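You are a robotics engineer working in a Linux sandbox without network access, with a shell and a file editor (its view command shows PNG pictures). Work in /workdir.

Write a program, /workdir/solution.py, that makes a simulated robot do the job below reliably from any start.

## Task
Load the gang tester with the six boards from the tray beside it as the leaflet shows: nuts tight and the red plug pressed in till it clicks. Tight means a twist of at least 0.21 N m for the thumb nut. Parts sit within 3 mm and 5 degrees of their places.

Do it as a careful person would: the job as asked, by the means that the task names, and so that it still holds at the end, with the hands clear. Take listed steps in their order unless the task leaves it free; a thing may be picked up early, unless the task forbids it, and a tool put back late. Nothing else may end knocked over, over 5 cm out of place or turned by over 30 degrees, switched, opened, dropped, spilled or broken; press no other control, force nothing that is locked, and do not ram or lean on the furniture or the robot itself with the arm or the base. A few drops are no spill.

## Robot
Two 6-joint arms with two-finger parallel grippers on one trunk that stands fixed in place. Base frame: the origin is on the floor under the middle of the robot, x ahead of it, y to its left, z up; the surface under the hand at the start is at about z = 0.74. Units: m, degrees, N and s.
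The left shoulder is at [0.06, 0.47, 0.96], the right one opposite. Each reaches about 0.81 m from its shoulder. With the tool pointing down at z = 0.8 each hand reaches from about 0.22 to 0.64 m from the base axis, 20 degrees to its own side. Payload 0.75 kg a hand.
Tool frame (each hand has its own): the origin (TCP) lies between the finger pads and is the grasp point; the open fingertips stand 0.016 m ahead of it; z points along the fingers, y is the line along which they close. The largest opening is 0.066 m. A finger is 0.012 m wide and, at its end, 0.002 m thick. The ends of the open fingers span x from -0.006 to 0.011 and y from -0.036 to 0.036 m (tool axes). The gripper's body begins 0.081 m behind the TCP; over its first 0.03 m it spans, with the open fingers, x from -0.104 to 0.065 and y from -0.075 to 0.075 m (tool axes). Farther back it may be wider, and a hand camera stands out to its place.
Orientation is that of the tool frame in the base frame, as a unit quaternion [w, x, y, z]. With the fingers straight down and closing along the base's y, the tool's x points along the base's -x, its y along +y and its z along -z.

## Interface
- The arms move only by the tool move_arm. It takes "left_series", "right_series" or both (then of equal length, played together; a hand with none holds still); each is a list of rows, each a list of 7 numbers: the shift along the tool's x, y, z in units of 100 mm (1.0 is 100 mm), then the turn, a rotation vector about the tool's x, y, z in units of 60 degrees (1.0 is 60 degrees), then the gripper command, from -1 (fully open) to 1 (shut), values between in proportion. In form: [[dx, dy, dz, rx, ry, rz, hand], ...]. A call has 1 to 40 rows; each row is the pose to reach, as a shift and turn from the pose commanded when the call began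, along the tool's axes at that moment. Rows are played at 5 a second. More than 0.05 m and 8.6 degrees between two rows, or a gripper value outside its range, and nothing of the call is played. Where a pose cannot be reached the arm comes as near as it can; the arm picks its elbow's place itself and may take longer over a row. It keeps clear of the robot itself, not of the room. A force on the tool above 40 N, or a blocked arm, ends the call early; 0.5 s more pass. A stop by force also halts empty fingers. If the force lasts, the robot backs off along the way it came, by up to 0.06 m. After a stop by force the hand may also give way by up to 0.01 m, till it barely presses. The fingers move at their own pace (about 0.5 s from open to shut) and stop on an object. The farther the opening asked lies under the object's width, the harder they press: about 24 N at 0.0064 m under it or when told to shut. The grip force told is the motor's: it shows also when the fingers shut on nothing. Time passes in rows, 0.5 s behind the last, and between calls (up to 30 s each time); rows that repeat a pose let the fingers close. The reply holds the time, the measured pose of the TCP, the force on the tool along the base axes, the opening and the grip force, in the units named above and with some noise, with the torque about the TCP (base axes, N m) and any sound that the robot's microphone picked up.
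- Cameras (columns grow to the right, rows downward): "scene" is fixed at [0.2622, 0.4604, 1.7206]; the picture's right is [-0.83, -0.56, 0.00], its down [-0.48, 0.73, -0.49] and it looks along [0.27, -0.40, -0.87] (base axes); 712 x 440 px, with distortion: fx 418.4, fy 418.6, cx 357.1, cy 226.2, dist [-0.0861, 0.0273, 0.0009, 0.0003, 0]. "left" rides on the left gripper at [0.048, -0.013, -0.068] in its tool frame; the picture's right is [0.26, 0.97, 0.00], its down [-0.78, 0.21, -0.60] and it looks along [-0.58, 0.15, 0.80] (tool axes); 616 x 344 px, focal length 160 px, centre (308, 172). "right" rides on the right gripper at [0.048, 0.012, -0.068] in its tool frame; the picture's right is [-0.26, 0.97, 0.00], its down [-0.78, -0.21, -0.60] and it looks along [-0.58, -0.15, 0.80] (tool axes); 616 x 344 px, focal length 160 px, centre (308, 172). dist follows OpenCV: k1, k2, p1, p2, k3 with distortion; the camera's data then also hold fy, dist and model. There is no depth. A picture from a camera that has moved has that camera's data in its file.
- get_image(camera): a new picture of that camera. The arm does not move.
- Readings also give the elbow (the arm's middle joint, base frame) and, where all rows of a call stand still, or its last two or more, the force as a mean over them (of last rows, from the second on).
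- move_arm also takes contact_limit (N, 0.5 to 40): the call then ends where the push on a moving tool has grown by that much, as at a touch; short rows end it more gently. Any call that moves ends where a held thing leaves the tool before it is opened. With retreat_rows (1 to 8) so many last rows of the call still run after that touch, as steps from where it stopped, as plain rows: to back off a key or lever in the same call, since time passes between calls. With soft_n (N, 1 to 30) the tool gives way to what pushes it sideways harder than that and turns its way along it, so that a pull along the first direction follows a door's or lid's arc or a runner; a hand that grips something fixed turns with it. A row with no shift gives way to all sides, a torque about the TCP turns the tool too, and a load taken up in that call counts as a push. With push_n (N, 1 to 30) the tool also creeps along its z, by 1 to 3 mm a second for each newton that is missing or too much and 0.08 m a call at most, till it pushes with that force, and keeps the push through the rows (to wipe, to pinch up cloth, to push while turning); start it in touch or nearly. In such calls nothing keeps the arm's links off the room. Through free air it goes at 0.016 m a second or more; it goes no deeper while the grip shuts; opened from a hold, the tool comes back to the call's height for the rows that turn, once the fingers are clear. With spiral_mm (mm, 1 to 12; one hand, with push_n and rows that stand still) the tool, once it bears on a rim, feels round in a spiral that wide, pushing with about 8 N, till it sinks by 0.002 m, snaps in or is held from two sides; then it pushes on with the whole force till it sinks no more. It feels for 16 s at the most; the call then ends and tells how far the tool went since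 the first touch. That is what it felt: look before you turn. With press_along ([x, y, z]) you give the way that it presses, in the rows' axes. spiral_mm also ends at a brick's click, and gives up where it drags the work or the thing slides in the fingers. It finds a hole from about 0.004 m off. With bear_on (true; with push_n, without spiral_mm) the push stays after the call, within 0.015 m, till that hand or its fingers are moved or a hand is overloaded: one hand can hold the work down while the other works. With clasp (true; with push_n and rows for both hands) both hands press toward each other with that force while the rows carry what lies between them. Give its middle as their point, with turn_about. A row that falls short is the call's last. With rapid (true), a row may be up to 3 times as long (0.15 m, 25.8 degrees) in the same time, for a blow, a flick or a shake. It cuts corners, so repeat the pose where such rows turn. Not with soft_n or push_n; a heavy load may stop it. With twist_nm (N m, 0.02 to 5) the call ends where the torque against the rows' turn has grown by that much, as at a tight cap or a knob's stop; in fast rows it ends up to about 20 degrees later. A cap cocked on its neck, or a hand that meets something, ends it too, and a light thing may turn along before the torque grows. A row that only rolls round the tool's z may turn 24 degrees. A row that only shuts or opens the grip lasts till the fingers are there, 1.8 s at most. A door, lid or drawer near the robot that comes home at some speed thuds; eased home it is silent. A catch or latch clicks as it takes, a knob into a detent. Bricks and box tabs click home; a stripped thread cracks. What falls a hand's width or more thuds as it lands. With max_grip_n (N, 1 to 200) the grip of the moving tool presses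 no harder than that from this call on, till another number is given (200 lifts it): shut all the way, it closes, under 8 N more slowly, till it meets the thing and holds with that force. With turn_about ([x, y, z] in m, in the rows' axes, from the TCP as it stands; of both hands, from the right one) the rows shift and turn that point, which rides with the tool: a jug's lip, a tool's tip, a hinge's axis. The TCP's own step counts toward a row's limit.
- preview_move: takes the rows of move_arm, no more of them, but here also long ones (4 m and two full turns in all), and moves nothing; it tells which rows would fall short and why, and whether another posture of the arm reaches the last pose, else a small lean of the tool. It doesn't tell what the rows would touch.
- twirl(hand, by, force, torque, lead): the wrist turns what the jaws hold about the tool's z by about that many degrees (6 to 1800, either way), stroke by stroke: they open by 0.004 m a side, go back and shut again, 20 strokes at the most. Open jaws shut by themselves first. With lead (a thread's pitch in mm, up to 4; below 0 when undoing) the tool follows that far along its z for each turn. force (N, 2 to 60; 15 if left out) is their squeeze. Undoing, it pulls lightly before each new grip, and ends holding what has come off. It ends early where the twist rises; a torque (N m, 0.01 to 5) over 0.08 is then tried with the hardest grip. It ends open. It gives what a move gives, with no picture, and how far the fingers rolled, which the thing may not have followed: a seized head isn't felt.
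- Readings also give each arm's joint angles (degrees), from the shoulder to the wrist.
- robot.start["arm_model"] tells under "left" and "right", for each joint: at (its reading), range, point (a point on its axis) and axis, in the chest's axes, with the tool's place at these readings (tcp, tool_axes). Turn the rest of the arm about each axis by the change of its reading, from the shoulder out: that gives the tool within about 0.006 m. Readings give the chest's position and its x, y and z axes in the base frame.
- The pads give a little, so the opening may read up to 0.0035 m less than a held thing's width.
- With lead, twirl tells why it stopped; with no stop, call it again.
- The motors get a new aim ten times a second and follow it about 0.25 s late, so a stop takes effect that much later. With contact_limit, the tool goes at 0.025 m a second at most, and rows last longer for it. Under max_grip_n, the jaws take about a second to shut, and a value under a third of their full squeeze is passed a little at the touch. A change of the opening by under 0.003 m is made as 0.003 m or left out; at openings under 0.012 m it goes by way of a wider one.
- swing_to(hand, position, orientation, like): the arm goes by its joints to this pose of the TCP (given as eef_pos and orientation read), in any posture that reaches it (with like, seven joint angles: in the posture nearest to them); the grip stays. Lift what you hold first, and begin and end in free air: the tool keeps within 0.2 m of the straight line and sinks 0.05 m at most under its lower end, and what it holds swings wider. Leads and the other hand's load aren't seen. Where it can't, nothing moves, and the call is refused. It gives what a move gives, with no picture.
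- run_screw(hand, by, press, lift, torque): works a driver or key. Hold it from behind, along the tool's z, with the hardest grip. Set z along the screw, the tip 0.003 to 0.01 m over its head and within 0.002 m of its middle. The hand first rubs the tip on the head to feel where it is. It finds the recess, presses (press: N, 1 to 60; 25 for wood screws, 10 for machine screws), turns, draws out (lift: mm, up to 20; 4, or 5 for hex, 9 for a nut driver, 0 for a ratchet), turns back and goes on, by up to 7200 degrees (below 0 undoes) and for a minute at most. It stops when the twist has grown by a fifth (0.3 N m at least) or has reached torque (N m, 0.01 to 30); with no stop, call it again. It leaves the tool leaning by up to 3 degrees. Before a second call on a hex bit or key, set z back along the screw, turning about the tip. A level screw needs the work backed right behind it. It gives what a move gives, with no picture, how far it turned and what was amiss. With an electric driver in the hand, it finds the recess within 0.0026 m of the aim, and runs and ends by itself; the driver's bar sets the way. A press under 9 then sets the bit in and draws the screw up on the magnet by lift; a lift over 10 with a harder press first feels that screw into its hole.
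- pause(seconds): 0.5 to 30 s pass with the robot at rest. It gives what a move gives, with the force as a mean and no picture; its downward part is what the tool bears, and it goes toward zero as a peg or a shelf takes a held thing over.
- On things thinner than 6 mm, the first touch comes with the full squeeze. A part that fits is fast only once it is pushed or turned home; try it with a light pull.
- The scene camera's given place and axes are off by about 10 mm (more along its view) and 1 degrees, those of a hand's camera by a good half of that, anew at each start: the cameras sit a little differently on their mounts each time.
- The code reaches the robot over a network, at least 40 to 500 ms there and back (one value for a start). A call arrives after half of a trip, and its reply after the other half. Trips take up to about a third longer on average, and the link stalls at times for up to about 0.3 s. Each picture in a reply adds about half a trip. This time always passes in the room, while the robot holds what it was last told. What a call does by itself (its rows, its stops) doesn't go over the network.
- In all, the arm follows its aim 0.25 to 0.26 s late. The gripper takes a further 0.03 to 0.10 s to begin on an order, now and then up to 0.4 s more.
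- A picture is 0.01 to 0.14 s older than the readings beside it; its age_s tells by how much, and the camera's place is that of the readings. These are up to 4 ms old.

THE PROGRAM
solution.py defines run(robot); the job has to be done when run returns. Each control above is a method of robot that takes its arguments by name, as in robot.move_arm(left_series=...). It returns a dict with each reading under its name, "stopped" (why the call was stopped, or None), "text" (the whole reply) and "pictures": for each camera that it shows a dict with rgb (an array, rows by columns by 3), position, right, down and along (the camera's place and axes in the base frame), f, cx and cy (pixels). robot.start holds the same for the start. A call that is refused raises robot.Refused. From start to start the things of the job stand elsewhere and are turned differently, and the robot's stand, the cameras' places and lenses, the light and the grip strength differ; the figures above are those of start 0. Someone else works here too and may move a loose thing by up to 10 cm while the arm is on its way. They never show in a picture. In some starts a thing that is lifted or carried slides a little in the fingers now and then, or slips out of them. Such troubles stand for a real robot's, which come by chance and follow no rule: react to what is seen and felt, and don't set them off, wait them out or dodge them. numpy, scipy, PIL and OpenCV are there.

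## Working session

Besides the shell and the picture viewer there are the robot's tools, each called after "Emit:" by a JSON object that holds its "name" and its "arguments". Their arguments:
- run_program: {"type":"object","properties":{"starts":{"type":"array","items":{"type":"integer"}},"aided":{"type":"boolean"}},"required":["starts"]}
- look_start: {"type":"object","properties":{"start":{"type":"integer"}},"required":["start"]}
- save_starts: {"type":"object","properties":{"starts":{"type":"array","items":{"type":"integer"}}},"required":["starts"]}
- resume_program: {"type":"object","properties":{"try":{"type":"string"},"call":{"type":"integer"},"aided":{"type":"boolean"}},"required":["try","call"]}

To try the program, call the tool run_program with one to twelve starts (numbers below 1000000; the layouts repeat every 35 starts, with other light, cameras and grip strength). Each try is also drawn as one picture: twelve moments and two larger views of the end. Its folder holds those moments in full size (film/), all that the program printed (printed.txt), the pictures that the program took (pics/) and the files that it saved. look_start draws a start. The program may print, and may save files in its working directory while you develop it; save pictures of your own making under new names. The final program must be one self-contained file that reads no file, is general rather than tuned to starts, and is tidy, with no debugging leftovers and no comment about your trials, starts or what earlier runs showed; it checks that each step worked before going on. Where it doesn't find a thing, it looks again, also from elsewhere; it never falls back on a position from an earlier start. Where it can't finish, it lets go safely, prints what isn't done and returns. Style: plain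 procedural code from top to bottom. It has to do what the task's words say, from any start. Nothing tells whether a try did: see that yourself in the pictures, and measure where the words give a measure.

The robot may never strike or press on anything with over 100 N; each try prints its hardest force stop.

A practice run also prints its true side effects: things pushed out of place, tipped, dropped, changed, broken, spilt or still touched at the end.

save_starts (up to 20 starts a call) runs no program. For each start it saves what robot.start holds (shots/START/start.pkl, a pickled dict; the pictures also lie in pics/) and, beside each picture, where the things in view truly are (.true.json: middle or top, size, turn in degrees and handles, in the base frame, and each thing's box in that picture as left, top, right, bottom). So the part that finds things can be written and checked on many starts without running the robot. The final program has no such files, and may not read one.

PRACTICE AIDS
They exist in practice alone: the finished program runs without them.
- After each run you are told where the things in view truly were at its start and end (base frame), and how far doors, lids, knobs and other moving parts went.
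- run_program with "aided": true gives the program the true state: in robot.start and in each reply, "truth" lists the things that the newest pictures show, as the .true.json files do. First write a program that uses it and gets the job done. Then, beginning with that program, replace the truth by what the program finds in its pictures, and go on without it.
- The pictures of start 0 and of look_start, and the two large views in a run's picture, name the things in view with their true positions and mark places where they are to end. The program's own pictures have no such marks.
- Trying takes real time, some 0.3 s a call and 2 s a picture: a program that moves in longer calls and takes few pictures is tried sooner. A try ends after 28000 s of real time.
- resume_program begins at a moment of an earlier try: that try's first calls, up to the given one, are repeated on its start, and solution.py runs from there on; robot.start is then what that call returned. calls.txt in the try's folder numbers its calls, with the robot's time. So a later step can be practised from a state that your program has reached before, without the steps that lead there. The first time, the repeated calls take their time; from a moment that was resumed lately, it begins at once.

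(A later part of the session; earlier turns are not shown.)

```bash
cd /workdir; python3 -c "
import json,pickle
for i in range(25):
    T={}
    for c in ['scene','left','right']:
        for t in json.load(open(f'shots/{i}/pics/000_{c}.true.json'))['things']:
            T[(t['name'],tuple(t['centre']))]=t
    d=pickle.load(open(f'shots/{i}/start.pkl','rb'))
    P=d['pictures']
    print(i,d['left_eef_pos'],d['right_eef_pos'], P['scene']['position'],P['scene']['f'],P['left']['f'],P['right']['f'],P['left']['rgb'].shape,P['scene']['rgb'].shape)
    names=sorted(set(k[0] for k in T))
    if i<10:
      for n in names:
        print('   ',n,[t['size'] for k,t in T.items() if k[0]==n][0],[(*t['centre'],t['yaw']) for k,t in T.items() if k[0]==n])
"
```

```text
0 [0.3748, 0.1837, 1.0196] [0.2784, -0.0753, 1.0521] [0.2622 0.4604 1.7206] 418.4 159.5 159.5 (344, 616, 3) (440, 712, 3)
    clamp bar [0.024, 0.1, 0.012] [(0.653, -0.271, 0.746, -92.0), (0.644, -0.328, 0.746, -95.0), (0.656, -0.388, 0.746, -92.0)]
    probe head [0.044, 0.05, 0.023] [(0.438, -0.267, 0.751, -77.0), (0.351, -0.228, 0.751, -109.0), (0.463, -0.356, 0.751, -58.0), (0.553, -0.271, 0.751, -86.0), (0.547, -0.351, 0.751, -85.0), (0.558, -0.436, 0.751, -94.0)]
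    thumb nut [0.03, 0.03, 0.015] [(0.636, -0.476, 0.747, -94.0)]
    untested board [0.056, 0.084, 0.01] [(0.573, 0.393, 0.777, -93.0), (0.569, 0.319, 0.777, -93.0), (0.565, 0.245, 0.777, -93.0), (0.469, 0.398, 0.777, -93.0), (0.465, 0.325, 0.777, -93.0), (0.462, 0.251, 0.777, -93.0)]
1 [0.3343, 0.1112, 0.9947] [0.3167, -0.1568, 1.0661] [ 0.2354 -0.1488  1.846 ] 531.5 159.5 159.5 (344, 616, 3) (440, 712, 3)
    clamp bar [0.024, 0.1, 0.012] [(0.696, -0.271, 0.746, -95.0), (0.664, -0.318, 0.746, -90.0), (0.718, -0.365, 0.746, -90.0)]
    probe head [0.044, 0.05, 0.023] [(0.446, -0.277, 0.751, -56.0), (0.433, -0.36, 0.751, -90.0), (0.425, -0.465, 0.751, -69.0), (0.569, -0.276, 0.751, -82.0), (0.555, -0.353, 0.751, -111.0), (0.517, -0.426, 0.751, -76.0)]
    thumb nut [0.03, 0.03, 0.015] [(0.631, -0.368, 0.747, -107.0)]
    untested board [0.056, 0.084, 0.01] [(0.559, 0.357, 0.777, -77.0), (0.576, 0.286, 0.777, -77.0), (0.592, 0.214, 0.777, -77.0), (0.458, 0.335, 0.777, -77.0), (0.474, 0.263, 0.777, -77.0), (0.491, 0.191, 0.777, -77.0)]
2 [0.3312, 0.1216, 1.0475] [0.3298, -0.1243, 0.9947] [-0.414  -1.0203  2.0652] 553.3 159.5 159.5 (344, 616, 3) (440, 712, 3)
    clamp bar [0.024, 0.1, 0.012] [(0.694, -0.263, 0.746, -106.0), (0.665, -0.324, 0.746, -98.0), (0.697, -0.378, 0.746, -97.0)]
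    probe head [0.044, 0.05, 0.023] [(0.405, -0.249, 0.751, -87.0), (0.368, -0.319, 0.751, -91.0), (0.47, -0.399, 0.751, -87.0), (0.527, -0.266, 0.751, -100.0), (0.55, -0.344, 0.751, -86.0), (0.542, -0.413, 0.751, -93.0)]
    thumb nut [0.03, 0.03, 0.015] [(0.611, -0.395, 0.747, -97.0)]
    untested board [0.056, 0.084, 0.01] [(0.487, 0.367, 0.777, -79.0), (0.502, 0.295, 0.777, -79.0), (0.516, 0.223, 0.777, -79.0), (0.385, 0.347, 0.777, -79.0), (0.4, 0.275, 0.777, -79.0), (0.414, 0.203, 0.777, -79.0)]
3 [0.3218, 0.1453, 1.0457] [0.3273, -0.1315, 1.0426] [ 0.0517 -0.7723  1.977 ] 530.6 159.5 159.5 (344, 616, 3) (440, 712, 3)
    clamp bar [0.024, 0.1, 0.012] [(0.658, -0.265, 0.746, -97.0), (0.643, -0.328, 0.746, -87.0), (0.705, -0.379, 0.746, -85.0)]
    probe head [0.044, 0.05, 0.023] [(0.368, -0.149, 0.751, -109.0), (0.458, -0.275, 0.751, -107.0), (0.397, -0.385, 0.751, -119.0), (0.535, -0.27, 0.751, -96.0), (0.5, -0.353, 0.751, -61.0), (0.503, -0.436, 0.751, -93.0)]
    thumb nut [0.03, 0.03, 0.015] [(0.576, -0.434, 0.747, -96.0)]
    untested board [0.056, 0.084, 0.01] [(0.536, 0.375, 0.777, -104.0), (0.517, 0.303, 0.777, -104.0), (0.499, 0.232, 0.777, -104.0), (0.435, 0.401, 0.777, -104.0), (0.417, 0.329, 0.777, -104.0), (0.398, 0.258, 0.777, -104.0)]
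4 [0.3706, 0.1931, 1.0308] [0.336, -0.1066, 0.9951] [ 0.0925 -0.4995  1.7024] 402.5 159.5 159.5 (344, 616, 3) (440, 712, 3)
    clamp bar [0.024, 0.1, 0.012] [(0.646, -0.278, 0.746, -89.0), (0.662, -0.32, 0.746, -89.0), (0.689, -0.375, 0.746, -75.0)]
    probe head [0.044, 0.05, 0.023] [(0.368, -0.26, 0.751, -53.0), (0.448, -0.248, 0.751, -88.0), (0.363, -0.333, 0.751, -90.0), (0.521, -0.26, 0.751, -91.0), (0.467, -0.379, 0.751, -108.0), (0.546, -0.409, 0.751, -112.0)]
    thumb nut [0.03, 0.03, 0.015] [(0.634, -0.455, 0.747, -91.0)]
    untested board [0.056, 0.084, 0.01] [(0.621, 0.397, 0.777, -90.0), (0.621, 0.323, 0.777, -90.0), (0.621, 0.25, 0.777, -90.0), (0.517, 0.397, 0.777, -90.0), (0.517, 0.324, 0.777, -90.0), (0.517, 0.25, 0.777, -90.0)]
5 [0.3581, 0.2144, 1.0393] [0.2796, -0.0718, 1.0574] [0.1537 0.4104 1.7133] 433.8 159.5 159.5 (344, 616, 3) (440, 712, 3)
    clamp bar [0.024, 0.1, 0.012] [(0.651, -0.26, 0.746, -99.0), (0.68, -0.317, 0.746, -78.0), (0.72, -0.378, 0.746, -99.0)]
    probe head [0.044, 0.05, 0.023] [(0.352, -0.21, 0.751, -58.0), (0.433, -0.316, 0.751, -62.0), (0.456, -0.409, 0.751, -70.0), (0.532, -0.258, 0.751, -76.0), (0.513, -0.33, 0.751, -89.0), (0.536, -0.419, 0.751, -91.0)]
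    thumb nut [0.03, 0.03, 0.015] [(0.58, -0.323, 0.747, -81.0)]
    untested board [0.056, 0.084, 0.01] [(0.529, 0.38, 0.777, -89.0), (0.531, 0.306, 0.777, -89.0), (0.532, 0.232, 0.777, -89.0), (0.425, 0.378, 0.777, -89.0), (0.427, 0.304, 0.777, -89.0), (0.428, 0.23, 0.777, -89.0)]
6 [0.3347, 0.1113, 1.0257] [0.3341, -0.1129, 0.9947] [0.2604 0.7364 1.4012] 463.6 159.5 159.5 (344, 616, 3) (440, 712, 3)
    clamp bar [0.024, 0.1, 0.012] [(0.641, -0.252, 0.746, -89.0), (0.647, -0.313, 0.746, -86.0), (0.664, -0.376, 0.746, -84.0)]
    probe head [0.044, 0.05, 0.023] [(0.404, -0.242, 0.751, -87.0), (0.397, -0.315, 0.751, -118.0), (0.476, -0.359, 0.751, -83.0), (0.532, -0.275, 0.751, -110.0), (0.552, -0.351, 0.751, -90.0), (0.555, -0.437, 0.751, -103.0)]
    thumb nut [0.03, 0.03, 0.015] [(0.622, -0.442, 0.747, -105.0)]
    untested board [0.056, 0.084, 0.01] [(0.568, 0.336, 0.777, -101.0), (0.554, 0.264, 0.777, -101.0), (0.541, 0.191, 0.777, -101.0), (0.466, 0.355, 0.777, -101.0), (0.452, 0.283, 0.777, -101.0), (0.438, 0.211, 0.777, -101.0)]
7 [0.4164, 0.262, 1.0341] [0.3368, -0.1042, 0.9939] [-0.1455 -0.7043  1.9128] 553.3 159.5 159.5 (344, 616, 3) (440, 712, 3)
    clamp bar [0.024, 0.1, 0.012] [(0.712, -0.277, 0.746, -89.0), (0.683, -0.32, 0.746, -91.0), (0.656, -0.378, 0.746, -90.0)]
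    probe head [0.044, 0.05, 0.023] [(0.466, -0.261, 0.751, -66.0), (0.35, -0.327, 0.751, -87.0), (0.447, -0.334, 0.751, -88.0), (0.543, -0.254, 0.751, -75.0), (0.562, -0.344, 0.751, -90.0), (0.493, -0.433, 0.751, -85.0)]
    thumb nut [0.03, 0.03, 0.015] [(0.574, -0.434, 0.747, -89.0)]
    untested board [0.056, 0.084, 0.01] [(0.467, 0.399, 0.777, -65.0), (0.498, 0.332, 0.777, -65.0), (0.529, 0.265, 0.777, -65.0), (0.373, 0.355, 0.777, -65.0), (0.404, 0.288, 0.777, -65.0), (0.435, 0.222, 0.777, -65.0)]
8 [0.3085, 0.1719, 1.0574] [0.342, -0.0826, 0.9939] [ 0.1039 -0.448   1.73  ] 404.6 159.5 159.5 (344, 616, 3) (440, 712, 3)
    clamp bar [0.024, 0.1, 0.012] [(0.64, -0.269, 0.746, -98.0), (0.653, -0.332, 0.746, -92.0), (0.651, -0.377, 0.746, -92.0)]
    probe head [0.044, 0.05, 0.023] [(0.39, -0.235, 0.751, -117.0), (0.415, -0.321, 0.751, -103.0), (0.4, -0.395, 0.751, -104.0), (0.541, -0.272, 0.751, -71.0), (0.529, -0.35, 0.751, -108.0), (0.539, -0.432, 0.751, -85.0)]
    thumb nut [0.03, 0.03, 0.015] [(0.634, -0.446, 0.747, -92.0)]
    untested board [0.056, 0.084, 0.01] [(0.594, 0.403, 0.777, -87.0), (0.598, 0.329, 0.777, -87.0), (0.602, 0.256, 0.777, -87.0), (0.49, 0.397, 0.777, -87.0), (0.494, 0.323, 0.777, -87.0), (0.498, 0.25, 0.777, -87.0)]
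9 [0.3596, 0.2127, 1.0514] [0.3341, -0.7055, 0.9854] [-0.0237  0.6682  1.9588] 553.3 159.5 159.5 (344, 616, 3) (440, 712, 3)
    clamp bar [0.024, 0.1, 0.012] [(0.646, -0.262, 0.746, -77.0), (0.696, -0.329, 0.746, -94.0), (0.67, -0.386, 0.746, -84.0)]
    probe head [0.044, 0.05, 0.023] [(0.388, -0.248, 0.751, -102.0), (0.438, -0.326, 0.751, -126.0), (0.384, -0.411, 0.751, -75.0), (0.549, -0.244, 0.751, -94.0), (0.573, -0.335, 0.751, -84.0), (0.508, -0.406, 0.751, -118.0)]
    thumb nut [0.03, 0.03, 0.015] [(0.616, -0.437, 0.747, -79.0)]
    untested board [0.056, 0.084, 0.01] [(0.555, 0.354, 0.777, -115.0), (0.524, 0.287, 0.777, -115.0), (0.493, 0.22, 0.777, -115.0), (0.46, 0.397, 0.777, -115.0), (0.429, 0.33, 0.777, -115.0), (0.399, 0.263, 0.777, -115.0)]
10 [0.3984, 0.2246, 1.0191] [0.3216, -0.1447, 1.0565] [-0.3499 -0.899   2.1592] 553.3 159.5 159.5 (344, 616, 3) (440, 712, 3)
11 [0.3758, 0.1806, 0.9951] [0.3256, -0.1355, 1.048] [ 0.322  -0.8361  1.4591] 403.8 159.5 159.5 (344, 616, 3) (440, 712, 3)
12 [0.3659, 0.2011, 1.0423] [0.3399, -0.0928, 0.9945] [-0.0613  0.7952  1.7842] 553.3 159.5 159.5 (344, 616, 3) (440, 712, 3)
13 [0.3034, 0.1821, 1.1176] [0.2767, -0.0816, 1.0567] [ 0.2353 -0.7682  1.5605] 395.4 159.5 159.5 (344, 616, 3) (440, 712, 3)
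14 [0.2682, 0.1083, 1.082] [0.3384, -0.0959, 1.0382] [-0.1434 -0.8792  1.795 ] 553.3 159.5 159.5 (344, 616, 3) (440, 712, 3)
15 [0.3674, 0.1994, 1.0298] [0.3362, -0.7058, 1.0591] [ 0.1352 -0.6387  1.7721] 450.7 159.5 159.5 (344, 616, 3) (440, 712, 3)
16 [0.3691, 0.1943, 1.0206] [0.2605, -0.1247, 1.0843] [ 0.1242 -0.4253  1.7118] 390.4 159.5 159.5 (344, 616, 3) (440, 712, 3)
17 [0.3294, 0.1255, 1.0207] [0.3352, -0.7075, 1.0741] [0.1679 0.4835 1.6937] 485.9 159.5 159.5 (344, 616, 3) (440, 712, 3)
18 [0.3076, 0.173, 1.062] [0.2703, -0.1005, 1.0687] [ 0.2672 -0.8725  1.4013] 415.5 159.5 159.5 (344, 616, 3) (440, 712, 3)
19 [0.3732, 0.1864, 1.0173] [0.3787, -0.1731, 0.9941] [ 0.1901 -0.5507  1.6834] 384.0 159.5 159.5 (344, 616, 3) (440, 712, 3)
20 [0.2659, 0.1137, 1.0893] [0.2774, -0.0789, 1.0761] [ 0.2282 -0.6175  1.6536] 383.6 159.5 159.5 (344, 616, 3) (440, 712, 3)
21 [0.3088, 0.1716, 1.087] [0.3303, -0.1224, 1.0294] [-0.323  -0.8617  2.2388] 553.3 159.5 159.5 (344, 616, 3) (440, 712, 3)
22 [0.2984, 0.1901, 1.0936] [0.3462, -0.6903, 0.986] [0.0608 0.668  1.9744] 553.3 159.5 159.5 (344, 616, 3) (440, 712, 3)
23 [0.371, 0.1919, 0.9953] [0.3344, -0.1104, 0.9944] [-0.0728  0.7265  1.7595] 553.3 159.5 159.5 (344, 616, 3) (440, 712, 3)
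24 [0.3591, 0.2129, 1.0526] [0.4181, -0.7658, 1.0105] [-0.0477  0.5786  2.0265] 553.3 159.5 159.5 (344, 616, 3) (440, 712, 3)
```

View /workdir/runs/002_start1/pics/000_scene.png

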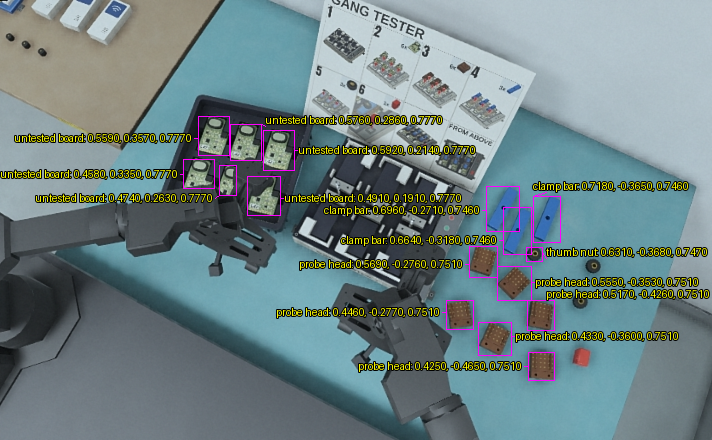

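```bash
cd /workdir; mkdir -p dev; cat > dev/geo.py <<'EOF'
import numpy as np, cv2, pickle, json
from scipy.spatial.transform import Rotation as Rot
def cam_R(p): return np.array([p['right'],p['down'],p['along']],float).T
def Kd(p):
    K=np.array([[p['f'],0,p['cx']],[0,p.get('fy',p['f']),p['cy']],[0,0,1.]])
    return K,np.array(p.get('dist',np.zeros(5)),float)
def project(p,X):
    X=np.atleast_2d(X).astype(float); K,d=Kd(p)
    Y=(X-np.array(p['position']))@cam_R(p)
    return cv2.projectPoints(Y,np.zeros(3),np.zeros(3),K,d)[0][:,0]
def back(p,uv,z):
    K,d=Kd(p); uv=np.atleast_2d(uv).astype(float)
    n=cv2.undistortPoints(uv[:,None],K,d)[:,0]
    r=np.c_[n,np.ones(len(n))]@cam_R(p).T
    o=np.array(p['position'])
    return o+r*((z-o[2])/r[:,2])[:,None]
def ortho(p,rgb,z,x0,x1,y0,y1,res):
    xs=np.arange(x1,x0,-res); ys=np.arange(y1,y0,-res)
    X,Y=np.meshgrid(xs,ys,indexing='ij')
    uv=project(p,np.c_[X.ravel(),Y.ravel(),np.full(X.size,z)]).reshape(*X.shape,2).astype(np.float32)
    return cv2.remap(rgb,uv[...,0],uv[...,1],cv2.INTER_CUBIC)
EOF
python3 -c "
import sys; sys.path.insert(0,'dev')
from geo import *
ims=[]
for i in [0,1,3,4,11,13]:
    p=pickle.load(open(f'shots/{i}/start.pkl','rb'))['pictures']['scene']
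    im=ortho(p,p['rgb'],0.775,0.2,0.9,-0.65,0.55,0.0012)
    for x in np.arange(0.2,0.9,0.1):
        r=int((0.9-x)/0.0012); cv2.line(im,(0,r),(10,r),(255,255,0)); cv2.putText(im,'%.1f'%x,(12,r),0,0.4,(255,255,0))
    for y in np.arange(-0.6,0.55,0.1):
        c=int((0.55-y)/0.0012); cv2.line(im,(c,0),(c,10),(255,255,0)); cv2.putText(im,'%.1f'%y,(c,22),0,0.4,(255,255,0))
    ims.append(im)
cv2.imwrite('v/a.png',np.vstack([np.hstack(ims[i:i+2]) for i in (0,2,4)])[...,::-1])
"
```

```text
(no output)
```

View /workdir/v/a.png

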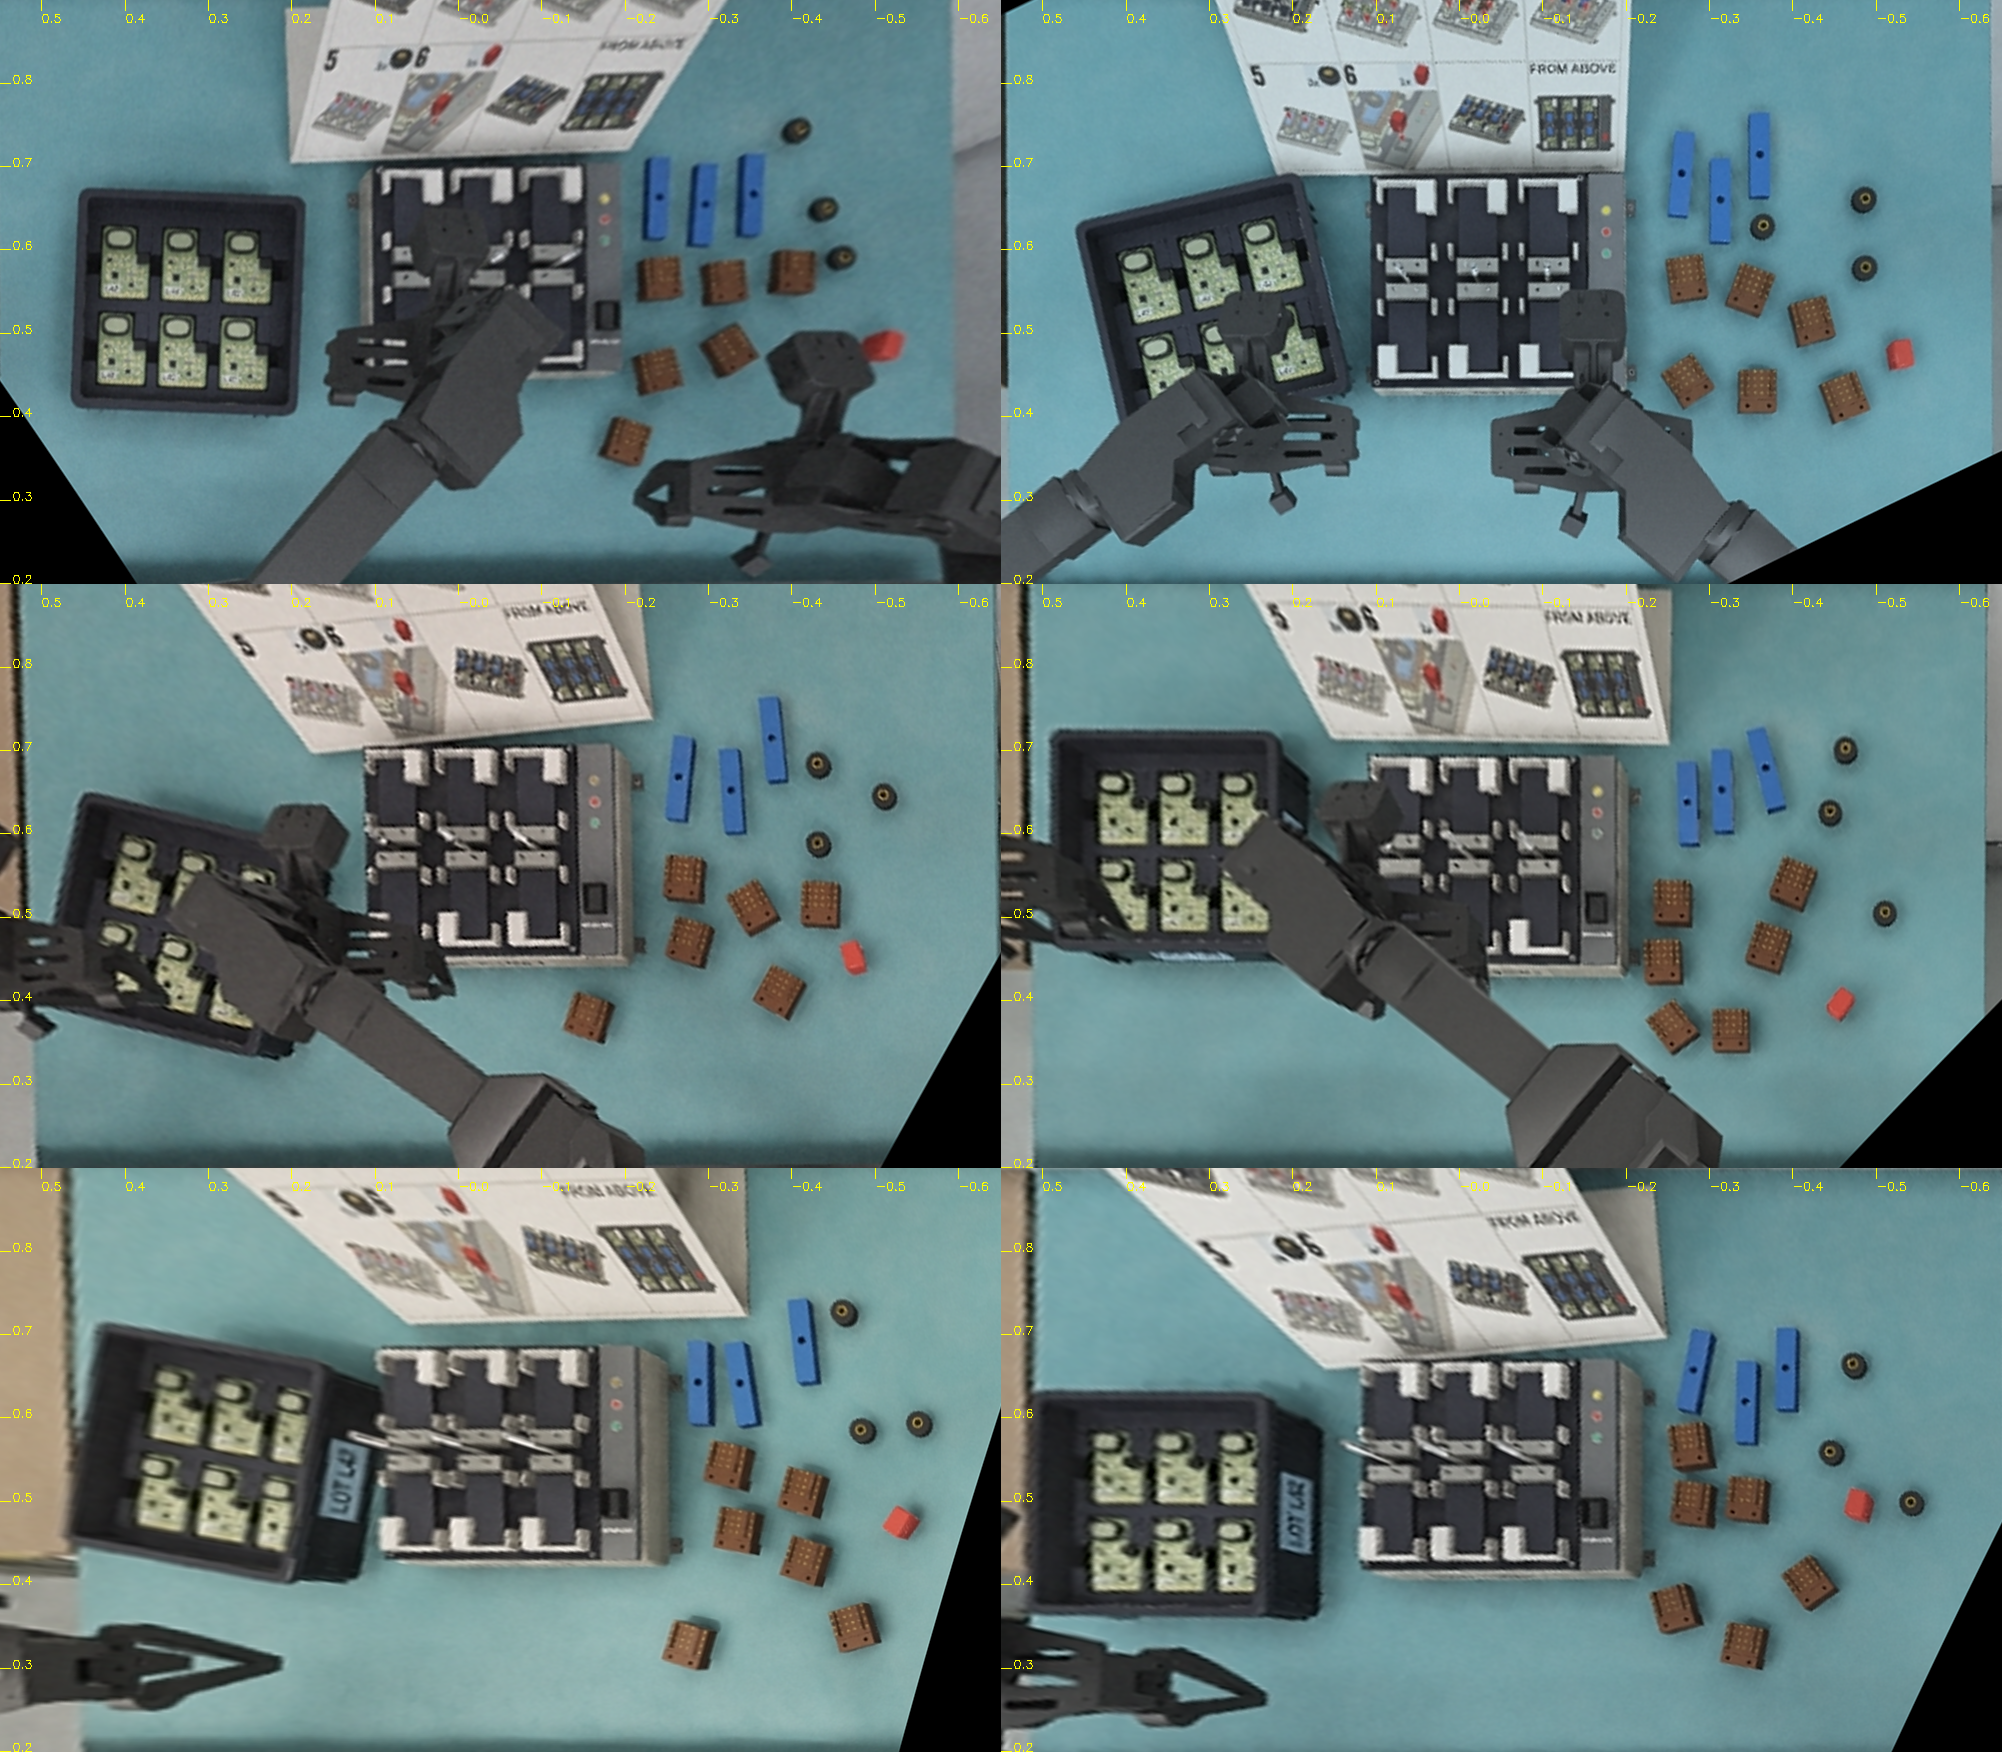

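```bash
cd /workdir; python3 -c "
import pickle,numpy as np
for i in range(0,25,4):
    d=pickle.load(open(f'shots/{i}/start.pkl','rb'))
    for h in ['left','right']:
        m=d['arm_model'][h]; P=np.array(m['point'])
        print(i,h,P[1],np.linalg.norm(P[3]-P[1]).round(4),np.linalg.norm(P[5]-P[3]).round(4),np.linalg.norm(m['tcp']-P[5]).round(4),d['chest position'])
"
cat > solution.py <<'EOF'
import numpy as np, pickle, time
from scipy.spatial.transform import Rotation as Rot

LOG=[]
def pose_of(r,h):
    q=r[h+'_orientation']; return np.array(r[h+'_eef_pos']),Rot.from_quat([q[1],q[2],q[3],q[0]])
def tool(yaw,tilt,roll=0):
    return Rot.from_euler('z',yaw,degrees=True)*Rot.from_euler('y',180-tilt,degrees=True)*Rot.from_euler('z',roll,degrees=True)
def run(robot):
    cmd={h:pose_of(robot.start,h) for h in('left','right')}
    def go(h,p,R,grip=-1,**kw):
        p0,R0=cmd[h]; d=R0.inv().apply(np.array(p)-p0); w=(R0.inv()*R).as_rotvec(degrees=True)
        n=int(max(np.linalg.norm(d)/0.03,np.linalg.norm(w)/7,1))+1
        rows=[[*(d*k/n/0.1),*(w*k/n/60),grip] for k in list(range(1,n+1))+[n]]
        t=time.time()
        r=robot.move_arm(**{h+'_series':[[float(x) for x in row] for row in rows]},**kw)
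        cmd[h]=(np.array(p),R)
        pm,Rm=pose_of(r,h)
        print(h,'n',n,'to',np.round(p,3),'err mm',np.round((pm-p)*1000,1),'deg',np.round((Rm*R.inv()).as_rotvec(degrees=True),2),r[h+'_joint angles'],r[h+'_ft_force'],r['stopped'],list(r['pictures']),'real %.2f'%(time.time()-t),'t',r['t'])
        LOG.append(r)
        return r
    def snap(c):
        t=time.time(); r=robot.get_image(camera=c); print('snap',c,list(r),'real %.2f'%(time.time()-t)); LOG.append(r); return r
    r=go('left',[0.35,0.35,1.0],tool(0,0)); print(r['text'])
    r=go('right',[0.3,-0.4,1.0],tool(0,0)); r=snap('scene'); print(r['text'])
    for p,yaw,tilt in [([0.42,-0.03,0.92],0,0),([0.47,-0.11,0.88],0,0),([0.56,-0.11,0.88],0,20),([0.56,-0.03,0.88],40,25),([0.62,-0.08,0.90],40,35),
         ([0.66,-0.12,0.93],30,45),([0.70,-0.12,0.98],20,50),([0.68,-0.05,0.98],30,55),([0.66,-0.05,0.92],35,50),([0.5,-0.15,0.95],0,0),([0.46,-0.15,0.86],0,0),([0.42,-0.28,0.85],0,0),([0.42,-0.28,0.80],0,0),([0.43,-0.52,0.82],0,0),([0.6,-0.37,0.82],0,10),([0.3,-0.4,1.0],0,0)]:
        r=go('right',p,tool(yaw,tilt))
        if 'right' not in r['pictures']: snap('right')
    for p,yaw,tilt in [([0.45,0.28,0.88],0,0),([0.47,0.265,0.83],13,0),([0.45,0.2,0.92],0,0),([0.42,0.06,0.88],0,0),([0.56,0.06,0.88],-40,20),([0.66,0.12,0.93],-30,45),([0.70,0.12,0.98],-20,50),([0.68,0.05,0.98],-30,55),([0.66,0.05,0.92],-35,50),([0.35,0.35,1.0],0,0)]:
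        r=go('left',p,tool(yaw,tilt))
        if 'left' not in r['pictures']: snap('left')
    r=robot.preview_move(left_series=[[-3.0,-3.0,1.5,0,0,0,-1]]); print(r)
    pickle.dump(LOG,open('log.pkl','wb'))
EOF
```

```text
0 left [0.06 0.47 0.  ] 0.3058 0.3 0.1997 [0.0001, -0.0001, 0.9601]
0 right [ 0.06 -0.47  0.  ] 0.3059 0.3 0.1997 [0.0001, -0.0001, 0.9601]
4 left [0.06 0.47 0.  ] 0.3058 0.3 0.1997 [0.0002, -0.0, 0.9601]
4 right [ 0.06 -0.47  0.  ] 0.3059 0.3 0.1997 [0.0002, -0.0, 0.9601]
8 left [0.06 0.47 0.  ] 0.3059 0.3 0.1997 [-0.0001, 0.0001, 0.9599]
8 right [ 0.06 -0.47  0.  ] 0.3058 0.3 0.1997 [-0.0001, 0.0001, 0.9599]
12 left [0.06 0.47 0.  ] 0.3059 0.3 0.1997 [0.0001, 0.0, 0.9601]
12 right [ 0.06 -0.47  0.  ] 0.3059 0.3 0.1997 [0.0001, 0.0, 0.9601]
16 left [0.06 0.47 0.  ] 0.3058 0.3 0.1997 [0.0, -0.0, 0.9602]
16 right [ 0.06 -0.47  0.  ] 0.3059 0.3 0.1997 [0.0, -0.0, 0.9602]
20 left [0.06 0.47 0.  ] 0.3059 0.3 0.1997 [-0.0, 0.0, 0.96]
20 right [ 0.06 -0.47  0.  ] 0.3059 0.2999 0.1997 [-0.0, 0.0, 0.96]
24 left [0.06 0.47 0.  ] 0.3059 0.3001 0.1998 [0.0001, 0.0002, 0.96]
24 right [ 0.06 -0.47  0.  ] 0.3059 0.3 0.1997 [0.0001, 0.0002, 0.96]
```

Emit:
{"name": "run_program", "arguments": {"starts": [1], "aided": true}}

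```text
start 1: the program ran to its end; ended at 58 s after 56 calls; force stops 0; side effects: none; picture: runs/004_start1/film.png
truly, at the start (base frame, m): untested board middle [0.559, 0.357, 0.777], turned -77.0 degrees; probe head middle [0.446, -0.277, 0.751], turned -56.0 degrees; untested board middle [0.576, 0.286, 0.777], turned -77.0 degrees; probe head middle [0.433, -0.36, 0.751], turned -90.0 degrees; untested board middle [0.592, 0.214, 0.777], turned -77.0 degrees; probe head middle [0.425, -0.465, 0.751], turned -69.0 degrees; untested board middle [0.458, 0.335, 0.777], turned -77.0 degrees; probe head middle [0.569, -0.276, 0.751], turned -82.0 degrees; untested board middle [0.474, 0.263, 0.777], turned -77.0 degrees; probe head middle [0.555, -0.353, 0.751], turned -111.0 degrees; untested board middle [0.491, 0.191, 0.777], turned -77.0 degrees; probe head middle [0.517, -0.426, 0.751], turned -76.0 degrees; clamp bar middle [0.696, -0.271, 0.746], turned -95.0 degrees; clamp bar middle [0.664, -0.318, 0.746], turned -90.0 degrees; clamp bar middle [0.718, -0.365, 0.746], turned -90.0 degrees; thumb nut middle [0.631, -0.368, 0.747], turned -107.0 degrees
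truly, at the end (base frame, m): untested board middle [0.559, 0.357, 0.777], turned -77.0 degrees; probe head middle [0.446, -0.277, 0.751], turned -56.0 degrees; untested board middle [0.576, 0.286, 0.777], turned -77.0 degrees; probe head middle [0.433, -0.36, 0.751], turned -90.0 degrees; untested board middle [0.592, 0.214, 0.777], turned -77.0 degrees; probe head middle [0.425, -0.465, 0.751], turned -69.0 degrees; untested board middle [0.458, 0.335, 0.777], turned -77.0 degrees; probe head middle [0.569, -0.276, 0.751], turned -82.0 degrees; untested board middle [0.474, 0.263, 0.777], turned -77.0 degrees; probe head middle [0.555, -0.353, 0.751], turned -111.0 degrees; untested board middle [0.491, 0.191, 0.777], turned -77.0 degrees; probe head middle [0.517, -0.426, 0.751], turned -76.0 degrees; clamp bar middle [0.696, -0.271, 0.746], turned -95.0 degrees; clamp bar middle [0.664, -0.318, 0.746], turned -90.0 degrees; clamp bar middle [0.718, -0.365, 0.746], turned -90.0 degrees; thumb nut middle [0.631, -0.368, 0.747], turned -107.0 degrees
hes the last pose from here)', 'left hand would fall short': 'row 1 (row 1: the arm is stretched; short by 0.144 m and 0.0 degrees; no clear posture reaches the last pose from here)', 'truth': [{'name': 'untested board', 'centre': [0.559, 0.357, 0.777], 'size': [0.056, 0.084, 0.01], 'yaw': -77.0, 'tilt': 0, 'foot_top_z': [0.772, 0.782]}, {'name': 'probe head', 'centre': [0.446, -0.277, 0.751], 'size': [0.044, 0.05, 0.023], 'yaw': -56.0, 'tilt': 0, 'foot_top_z': [0.74, 0.763]}, {'name': 'untested board', 'centre': [0.576, 0.286, 0.777], 'size': [0.056, 0.084, 0.01], 'yaw': -77.0, 'tilt': 0, 'foot_top_z': [0.772, 0.782]}, {'name': 'probe head', 'centre': [0.433, -0.36, 0.751], 'size': [0.044, 0.05, 0.023], 'yaw': -90.0,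 'tilt': 0, 'foot_top_z': [0.74, 0.763]}, {'name': 'untested board', 'centre': [0.592, 0.214, 0.777], 'size': [0.056, 0.084, 0.01], 'yaw': -77.0, 'tilt': 0, 'foot_top_z': [0.772, 0.782]}, {'name': 'probe head', 'centre': [0.425, -0.465, 0.751], 'size': [0.044, 0.05, 0.023], 'yaw': -69.0, 'tilt': 0, 'foot_top_z': [0.74, 0.763]}, {'name': 'untested board', 'centre': [0.458, 0.335, 0.777], 'size': [0.056, 0.084, 0.01], 'yaw': -77.0, 'tilt': 0, 'foot_top_z': [0.772, 0.782]}, {'name': 'probe head', 'centre': [0.569, -0.276, 0.751], 'size': [0.044, 0.05, 0.023], 'yaw': -82.0, 'tilt': 0, 'foot_top_z': [0.74, 0.763]}, {'name': 'untested board', 'centre': [0.474, 0.263, 0.777], 'size': [0.056, 0.084, 0.01], 'yaw': -77.0, 'tilt': 0, 'foot_top_z': [0.772, 0.782]}, {'name': 'probe head', 'centre': [0.555, -0.353, 0.751], 'size': [0.044, 0.05, 0.023], 'yaw': -111.0, 'tilt': 0, 'foot_top_z': [0.74, 0.763]}, {'name': 'untested board', 'centre': [0.491, 0.191, 0.777], 'size': [0.056, 0.084, 0.01], 'yaw': -77.0, 'tilt': 0, 'foot_top_z': [0.772, 0.782]}, {'name': 'probe head', 'centre': [0.517, -0.426, 0.751], 'size': [0.044, 0.05, 0.023], 'yaw': -76.0, 'tilt': 0, 'foot_top_z': [0.74, 0.763]}, {'name': 'clamp bar', 'centre': [0.696, -0.271, 0.746], 'size': [0.024, 0.1, 0.012], 'yaw': -95.0, 'tilt': 0, 'foot_top_z': [0.74, 0.752]}, {'name': 'clamp bar', 'centre': [0.664, -0.318, 0.746], 'size': [0.024, 0.1, 0.012], 'yaw': -90.0, 'tilt': 0, 'foot_top_z': [0.74, 0.752]}, {'name': 'clamp bar', 'centre': [0.718, -0.365, 0.746], 'size': [0.024, 0.1, 0.012], 'yaw': -90.0, 'tilt': 0, 'foot_top_z': [0.74, 0.752]}, {'name': 'thumb nut', 'centre': [0.631, -0.368, 0.747], 'size': [0.03, 0.03, 0.015], 'yaw': -107.0, 'tilt': 0, 'foot_top_z': [0.74, 0.755]}], 'pictures': {}}
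```

```bash
cd /workdir/runs/004_start1; ls . pics | head -90; cut -c1-330 printed.txt | grep -v '^snap' | head -90; grep snap printed.txt | head -2; head -5 calls.txt | cut -c1-300
```

```text
.:
calls.txt
film
film.png
log.pkl
pics
printed.txt
solution.py

pics:
000_left.json
000_left.png
000_right.json
000_right.png
000_scene.json
000_scene.png
003_scene.json
003_scene.png
005_right.json
005_right.png
008_right.json
008_right.png
010_right.json
010_right.png
012_right.json
012_right.png
015_right.json
015_right.png
017_right.json
017_right.png
019_right.json
019_right.png
021_right.json
021_right.png
024_right.json
024_right.png
026_right.json
026_right.png
028_right.json
028_right.png
031_right.json
031_right.png
033_right.json
033_right.png
035_right.json
035_right.png
038_right.json
038_right.png
040_right.json
040_right.png
043_left.json
043_left.png
045_left.json
045_left.png
047_left.json
047_left.png
050_left.json
050_left.png
052_left.json
052_left.png
054_left.json
054_left.png
057_left.json
057_left.png
059_left.json
059_left.png
061_left.json
061_left.png
064_left.json
064_left.png
left n 8 to [0.35 0.35 1.  ] err mm [-0.3 -1.5 -3. ] deg [-0.34  0.46 -0.  ] [22.4, -6.8, 0.0, 110.0, 0.6, 77.2, 22.2] [6.6, -2.0, 1.7] None [] real 1.22 t 2.4
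t: 2.4
left_eef_pos: [0.3497, 0.3485, 0.997]
left_orientation: [-0.004, 0.0, 1.0, -0.003]
left_ft_force: [6.6, -2.0, 1.7]
left_torque: [0.14, 0.19, -0.05]
left_finger_gap: 0.0659
left_grasp_force: 0.1
left_joint angles: [22.4, -6.8, 0.0, 110.0, 0.6, 77.2, 22.2]
left_elbow: [0.0821, 0.4611, 1.265]
right_eef_pos: [0.3166, -0.1568, 1.0661]
right_orientation: [-0.004, -0.002, 1.0, -0.004]
right_ft_force: [0.3, 1.3, 0.0]
right_torque: [-0.07, -0.01, 0.02]
right_finger_gap: 0.0659
right_grasp_force: 0.0
right_joint angles: [50.7, 9.5, 0.0, 76.7, 0.1, 94.5, 50.4]
right_elbow: [0.1287, -0.3861, 1.2461]
left joints allow a turn about the tool's z of: [190.0, -150.0]
chest position: [-0.0, 0.0002, 0.96]
chest axes: [[1.0, 0.0, 0.0], [0.0, 1.0, 0.0], [0.0, 0.0, 1.0]]
right n 9 to [ 0.3 -0.4  1. ] err mm [-0.8  0.3  1.3] deg [ 0.34  0.57 -0.23] [15.9, -19.2, 0.0, 121.1, 0.6, 78.6, 15.9] [5.2, 2.5, 2.4] None [] real 1.32 t 5.0
taken
right n 14 to [ 0.42 -0.03  0.92] err mm [-0.4  0.1  1.2] deg [-0.    0.23  0.11] [50.7, 50.6, 0.0, 36.3, 0.2, 93.3, 50.5] [-9.9, -12.5, -2.7] None [] real 1.73 t 8.7
right n 4 to [ 0.47 -0.11  0.88] err mm [  0.9   0.  -10.3] deg [-0.8   1.15 -0.23] [41.1, 45.8, 0.0, 55.1, 0.3, 80.5, 41.3] [10.8, 11.1, -0.4] None [] real 0.70 t 10.4
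right n 4 to [ 0.56 -0.11  0.88] err mm [-2.3  0.7  1.6] deg [-0.11  0.89 -0.02] [39.9, 49.2, 0.0, 48.5, -13.2, 68.0, 43.2] [-10.2, -8.5, -0.1] None [] real 0.82 t 12.1
right n 6 to [ 0.56 -0.03  0.88] err mm [ 0.3 -1.7  0.2] deg [-0.17  0.41 -0.51] [41.4, 56.3, 0.0, 36.7, -0.7, 62.6, 2.1] [-11.0, -10.8, -0.4] None [] real 1.27 t 14.2
right n 3 to [ 0.62 -0.08  0.9 ] err mm [  0.9  -0.6 -18.2] deg [-1.06  1.91 -0.4 ] [33.8, 53.9, 0.0, 43.7, 4.6, 49.8, -7.8] [16.9, 10.2, -1.0] None [] real 0.79 t 15.7
right n 3 to [ 0.66 -0.12  0.93] err mm [  0.9  -1.5 -19.4] deg [-0.64  1.73 -0.22] [30.1, 48.4, 0.0, 52.8, 0.0, 35.7, 0.4] [15.5, 8.6, -1.7] None [] real 0.99 t 17.2
right n 3 to [ 0.7  -0.12  0.98] err mm [ 2.5 -1.5 -0.2] deg [ 0.46  0.49 -0.17] [30.6, 56.2, 0.0, 27.8, -10.7, 47.4, 14.8] [-8.4, -5.9, 0.1] None [] real 0.58 t 18.7
right n 3 to [ 0.68 -0.05  0.98] err mm [ 0.4  1.1 -2.6] deg [-0.22  0.75 -0.08] [35.3, 60.7, 0.0, 21.8, -6.1, 43.7, 7.7] [-12.3, -8.7, -0.5] None [] real 0.73 t 20.2
right n 3 to [ 0.66 -0.05  0.92] err mm [ -4.1  -0.6 -29.7] deg [-1.57  2.45 -0.29] [35.2, 57.7, 0.0, 40.6, -0.4, 34.7, 0.7] [2.2, 0.9, -5.2] None [] real 0.79 t 21.8
right n 9 to [ 0.5  -0.15  0.95] err mm [  0.3   2.  -12.8] deg [-0.46  0.92  0.34] [36.1, 43.3, 0.0, 46.9, 0.3, 90.8, 35.7] [12.3, 9.1, -0.4] None [] real 1.42 t 24.6
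right n 4 to [ 0.46 -0.15  0.86] err mm [ -0.7  -1.2 -10.6] deg [-0.57  1.15  0.11] [38.5, 38.9, 0.0, 71.9, 0.3, 70.4, 38.2] [9.6, 8.4, -2.3] None [] real 0.66 t 26.3
right n 5 to [ 0.42 -0.28  0.85] err mm [-1.6 -0.4 -5. ] deg [0.   0.92 0.  ] [27.7, 21.1, 0.0, 104.3, 0.6, 55.4, 27.3] [7.8, 3.9, -2.2] None [] real 0.83 t 28.2
right n 2 to [ 0.42 -0.28  0.8 ] err mm [3.1 1.7 3.3] deg [ 0.57 -0.34 -0.11] [27.6, 26.1, 0.0, 105.8, 0.5, 47.6, 27.3] [1.1, -0.2, 3.2] None [] real 0.51 t 29.5
right n 9 to [ 0.43 -0.52  0.82] err mm [-6.7  4.4 -7.9] deg [ 1.03  1.26 -0.11] [-7.6, 19.8, 0.0, 114.7, 1.1, 47.0, -8.3] [-1.3, 0.0, -4.6] None [] real 1.08 t 32.2
right n 8 to [ 0.6  -0.37  0.82] err mm [-3.2  3.6  0.2] deg [ 0.69  0.48 -0.05] [11.4, 41.4, 0.0, 74.0, -1.5, 55.2, 12.2] [-10.1, -2.9, 0.8] None [] real 1.07 t 34.7
right n 12 to [ 0.3 -0.4  1. ] err mm [ 1.5 -0.5 -2. ] deg [0.23 0.   0.  ] [15.9, -19.1, 0.0, 121.6, 0.3, 77.4, 15.8] [6.0, 1.2, 0.7] None [] real 1.55 t 38.0
left n 6 to [0.45 0.28 0.88] err mm [-2.8  1.4  0.4] deg [-0.46  0.34  0.23] [25.7, 21.3, 0.0, 96.0, 0.7, 62.9, 25.5] [-6.3, 2.3, 0.7] None [] real 0.83 t 40.1
left n 2 to [0.47  0.265 0.83 ] err mm [-2.   0.7  2.8] deg [-0.29  0.54 -0.03] [26.3, 30.1, 0.0, 91.6, 0.7, 58.7, 39.0] [-7.0, 3.3, 2.0] None [] real 0.75 t 41.5
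left n 4 to [0.45 0.2  0.92] err mm [ -1.8   0.5 -13.4] deg [0.46 1.26 0.34] [34.6, 27.6, 0.0, 80.3, 0.5, 73.4, 34.7] [0.2, -0.1, -5.1] None [] real 0.65 t 43.3
left n 5 to [0.42 0.06 0.88] err mm [-1.2 -1.4  1.4] deg [-0.34  0.11 -0.23] [48.8, 43.7, 0.0, 56.8, 0.3, 79.4, 48.5] [-8.7, 9.9, -1.5] None [] real 0.86 t 45.2
left n 7 to [0.56 0.06 0.88] err mm [-1.   0.6  1. ] deg [0.2  0.46 0.13] [39.2, 54.7, 0.0, 38.2, 0.4, 67.7, -0.7] [-12.1, 8.7, -1.3] None [] real 0.85 t 47.5
left n 5 to [0.66 0.12 0.93] err mm [ -0.1  -0.4 -19.2] deg [ 0.43  2.01 -0.04] [30.2, 48.4, 0.0, 52.7, 0.5, 35.8, 0.2] [10.0, -5.3, -2.8] None [] real 0.68 t 49.4
left n 3 to [0.7  0.12 0.98] err mm [1.4 2.4 0. ] deg [-0.33  0.62  0.23] [30.6, 55.7, 0.0, 28.6, -10.8, 47.3, 14.8] [-6.4, 4.2, -0.3] None [] real 0.63 t 51.0
left n 3 to [0.68 0.05 0.98] err mm [-2.2 -0.3 -0.9] deg [0.07 0.79 0.13] [35.4, 58.6, 0.0, 25.7, -6.4, 41.7, 8.2] [-9.9, 7.2, -1.1] None [] real 0.69 t 52.5
left n 3 to [0.66 0.05 0.92] err mm [ -2.   -1.9 -20.7] deg [0.62 1.67 0.11] [35.2, 57.5, 0.0, 40.0, 0.0, 34.3, 0.5] [14.2, -9.4, -2.7] None [] real 0.62 t 54.0
left n 15 to [0.35 0.35 1.  ] err mm [ 2.3 -2.2 -2.6] deg [-0.57  0.11 -0.23] [22.3, -6.7, 0.0, 109.7, 0.7, 76.9, 21.9] [7.0, -3.7, 0.6] None [] real 1.51 t 57.9
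{'stopped': None, 'text': 'left hand would fall short: row 1 (row 1: the arm is stretched; short by 0.144 m and 0.0 degrees; no clear posture reaches the last pose from here)', 'left hand would fall short': 'row 1 (row 1: the arm is stretched; short by 0.144 m and 0.0 degrees; no clear posture reaches the last pose from here)', 
snap scene ['stopped', 'text', 'taken', 'truth', 'pictures'] real 1.00
snap right ['stopped', 'text', 'taken', 'truth', 'pictures'] real 0.55
1 2.4 s move_arm
2 5.0 s move_arm
3 5.0 s get_image
4 8.7 s move_arm
5 8.8 s get_image
```

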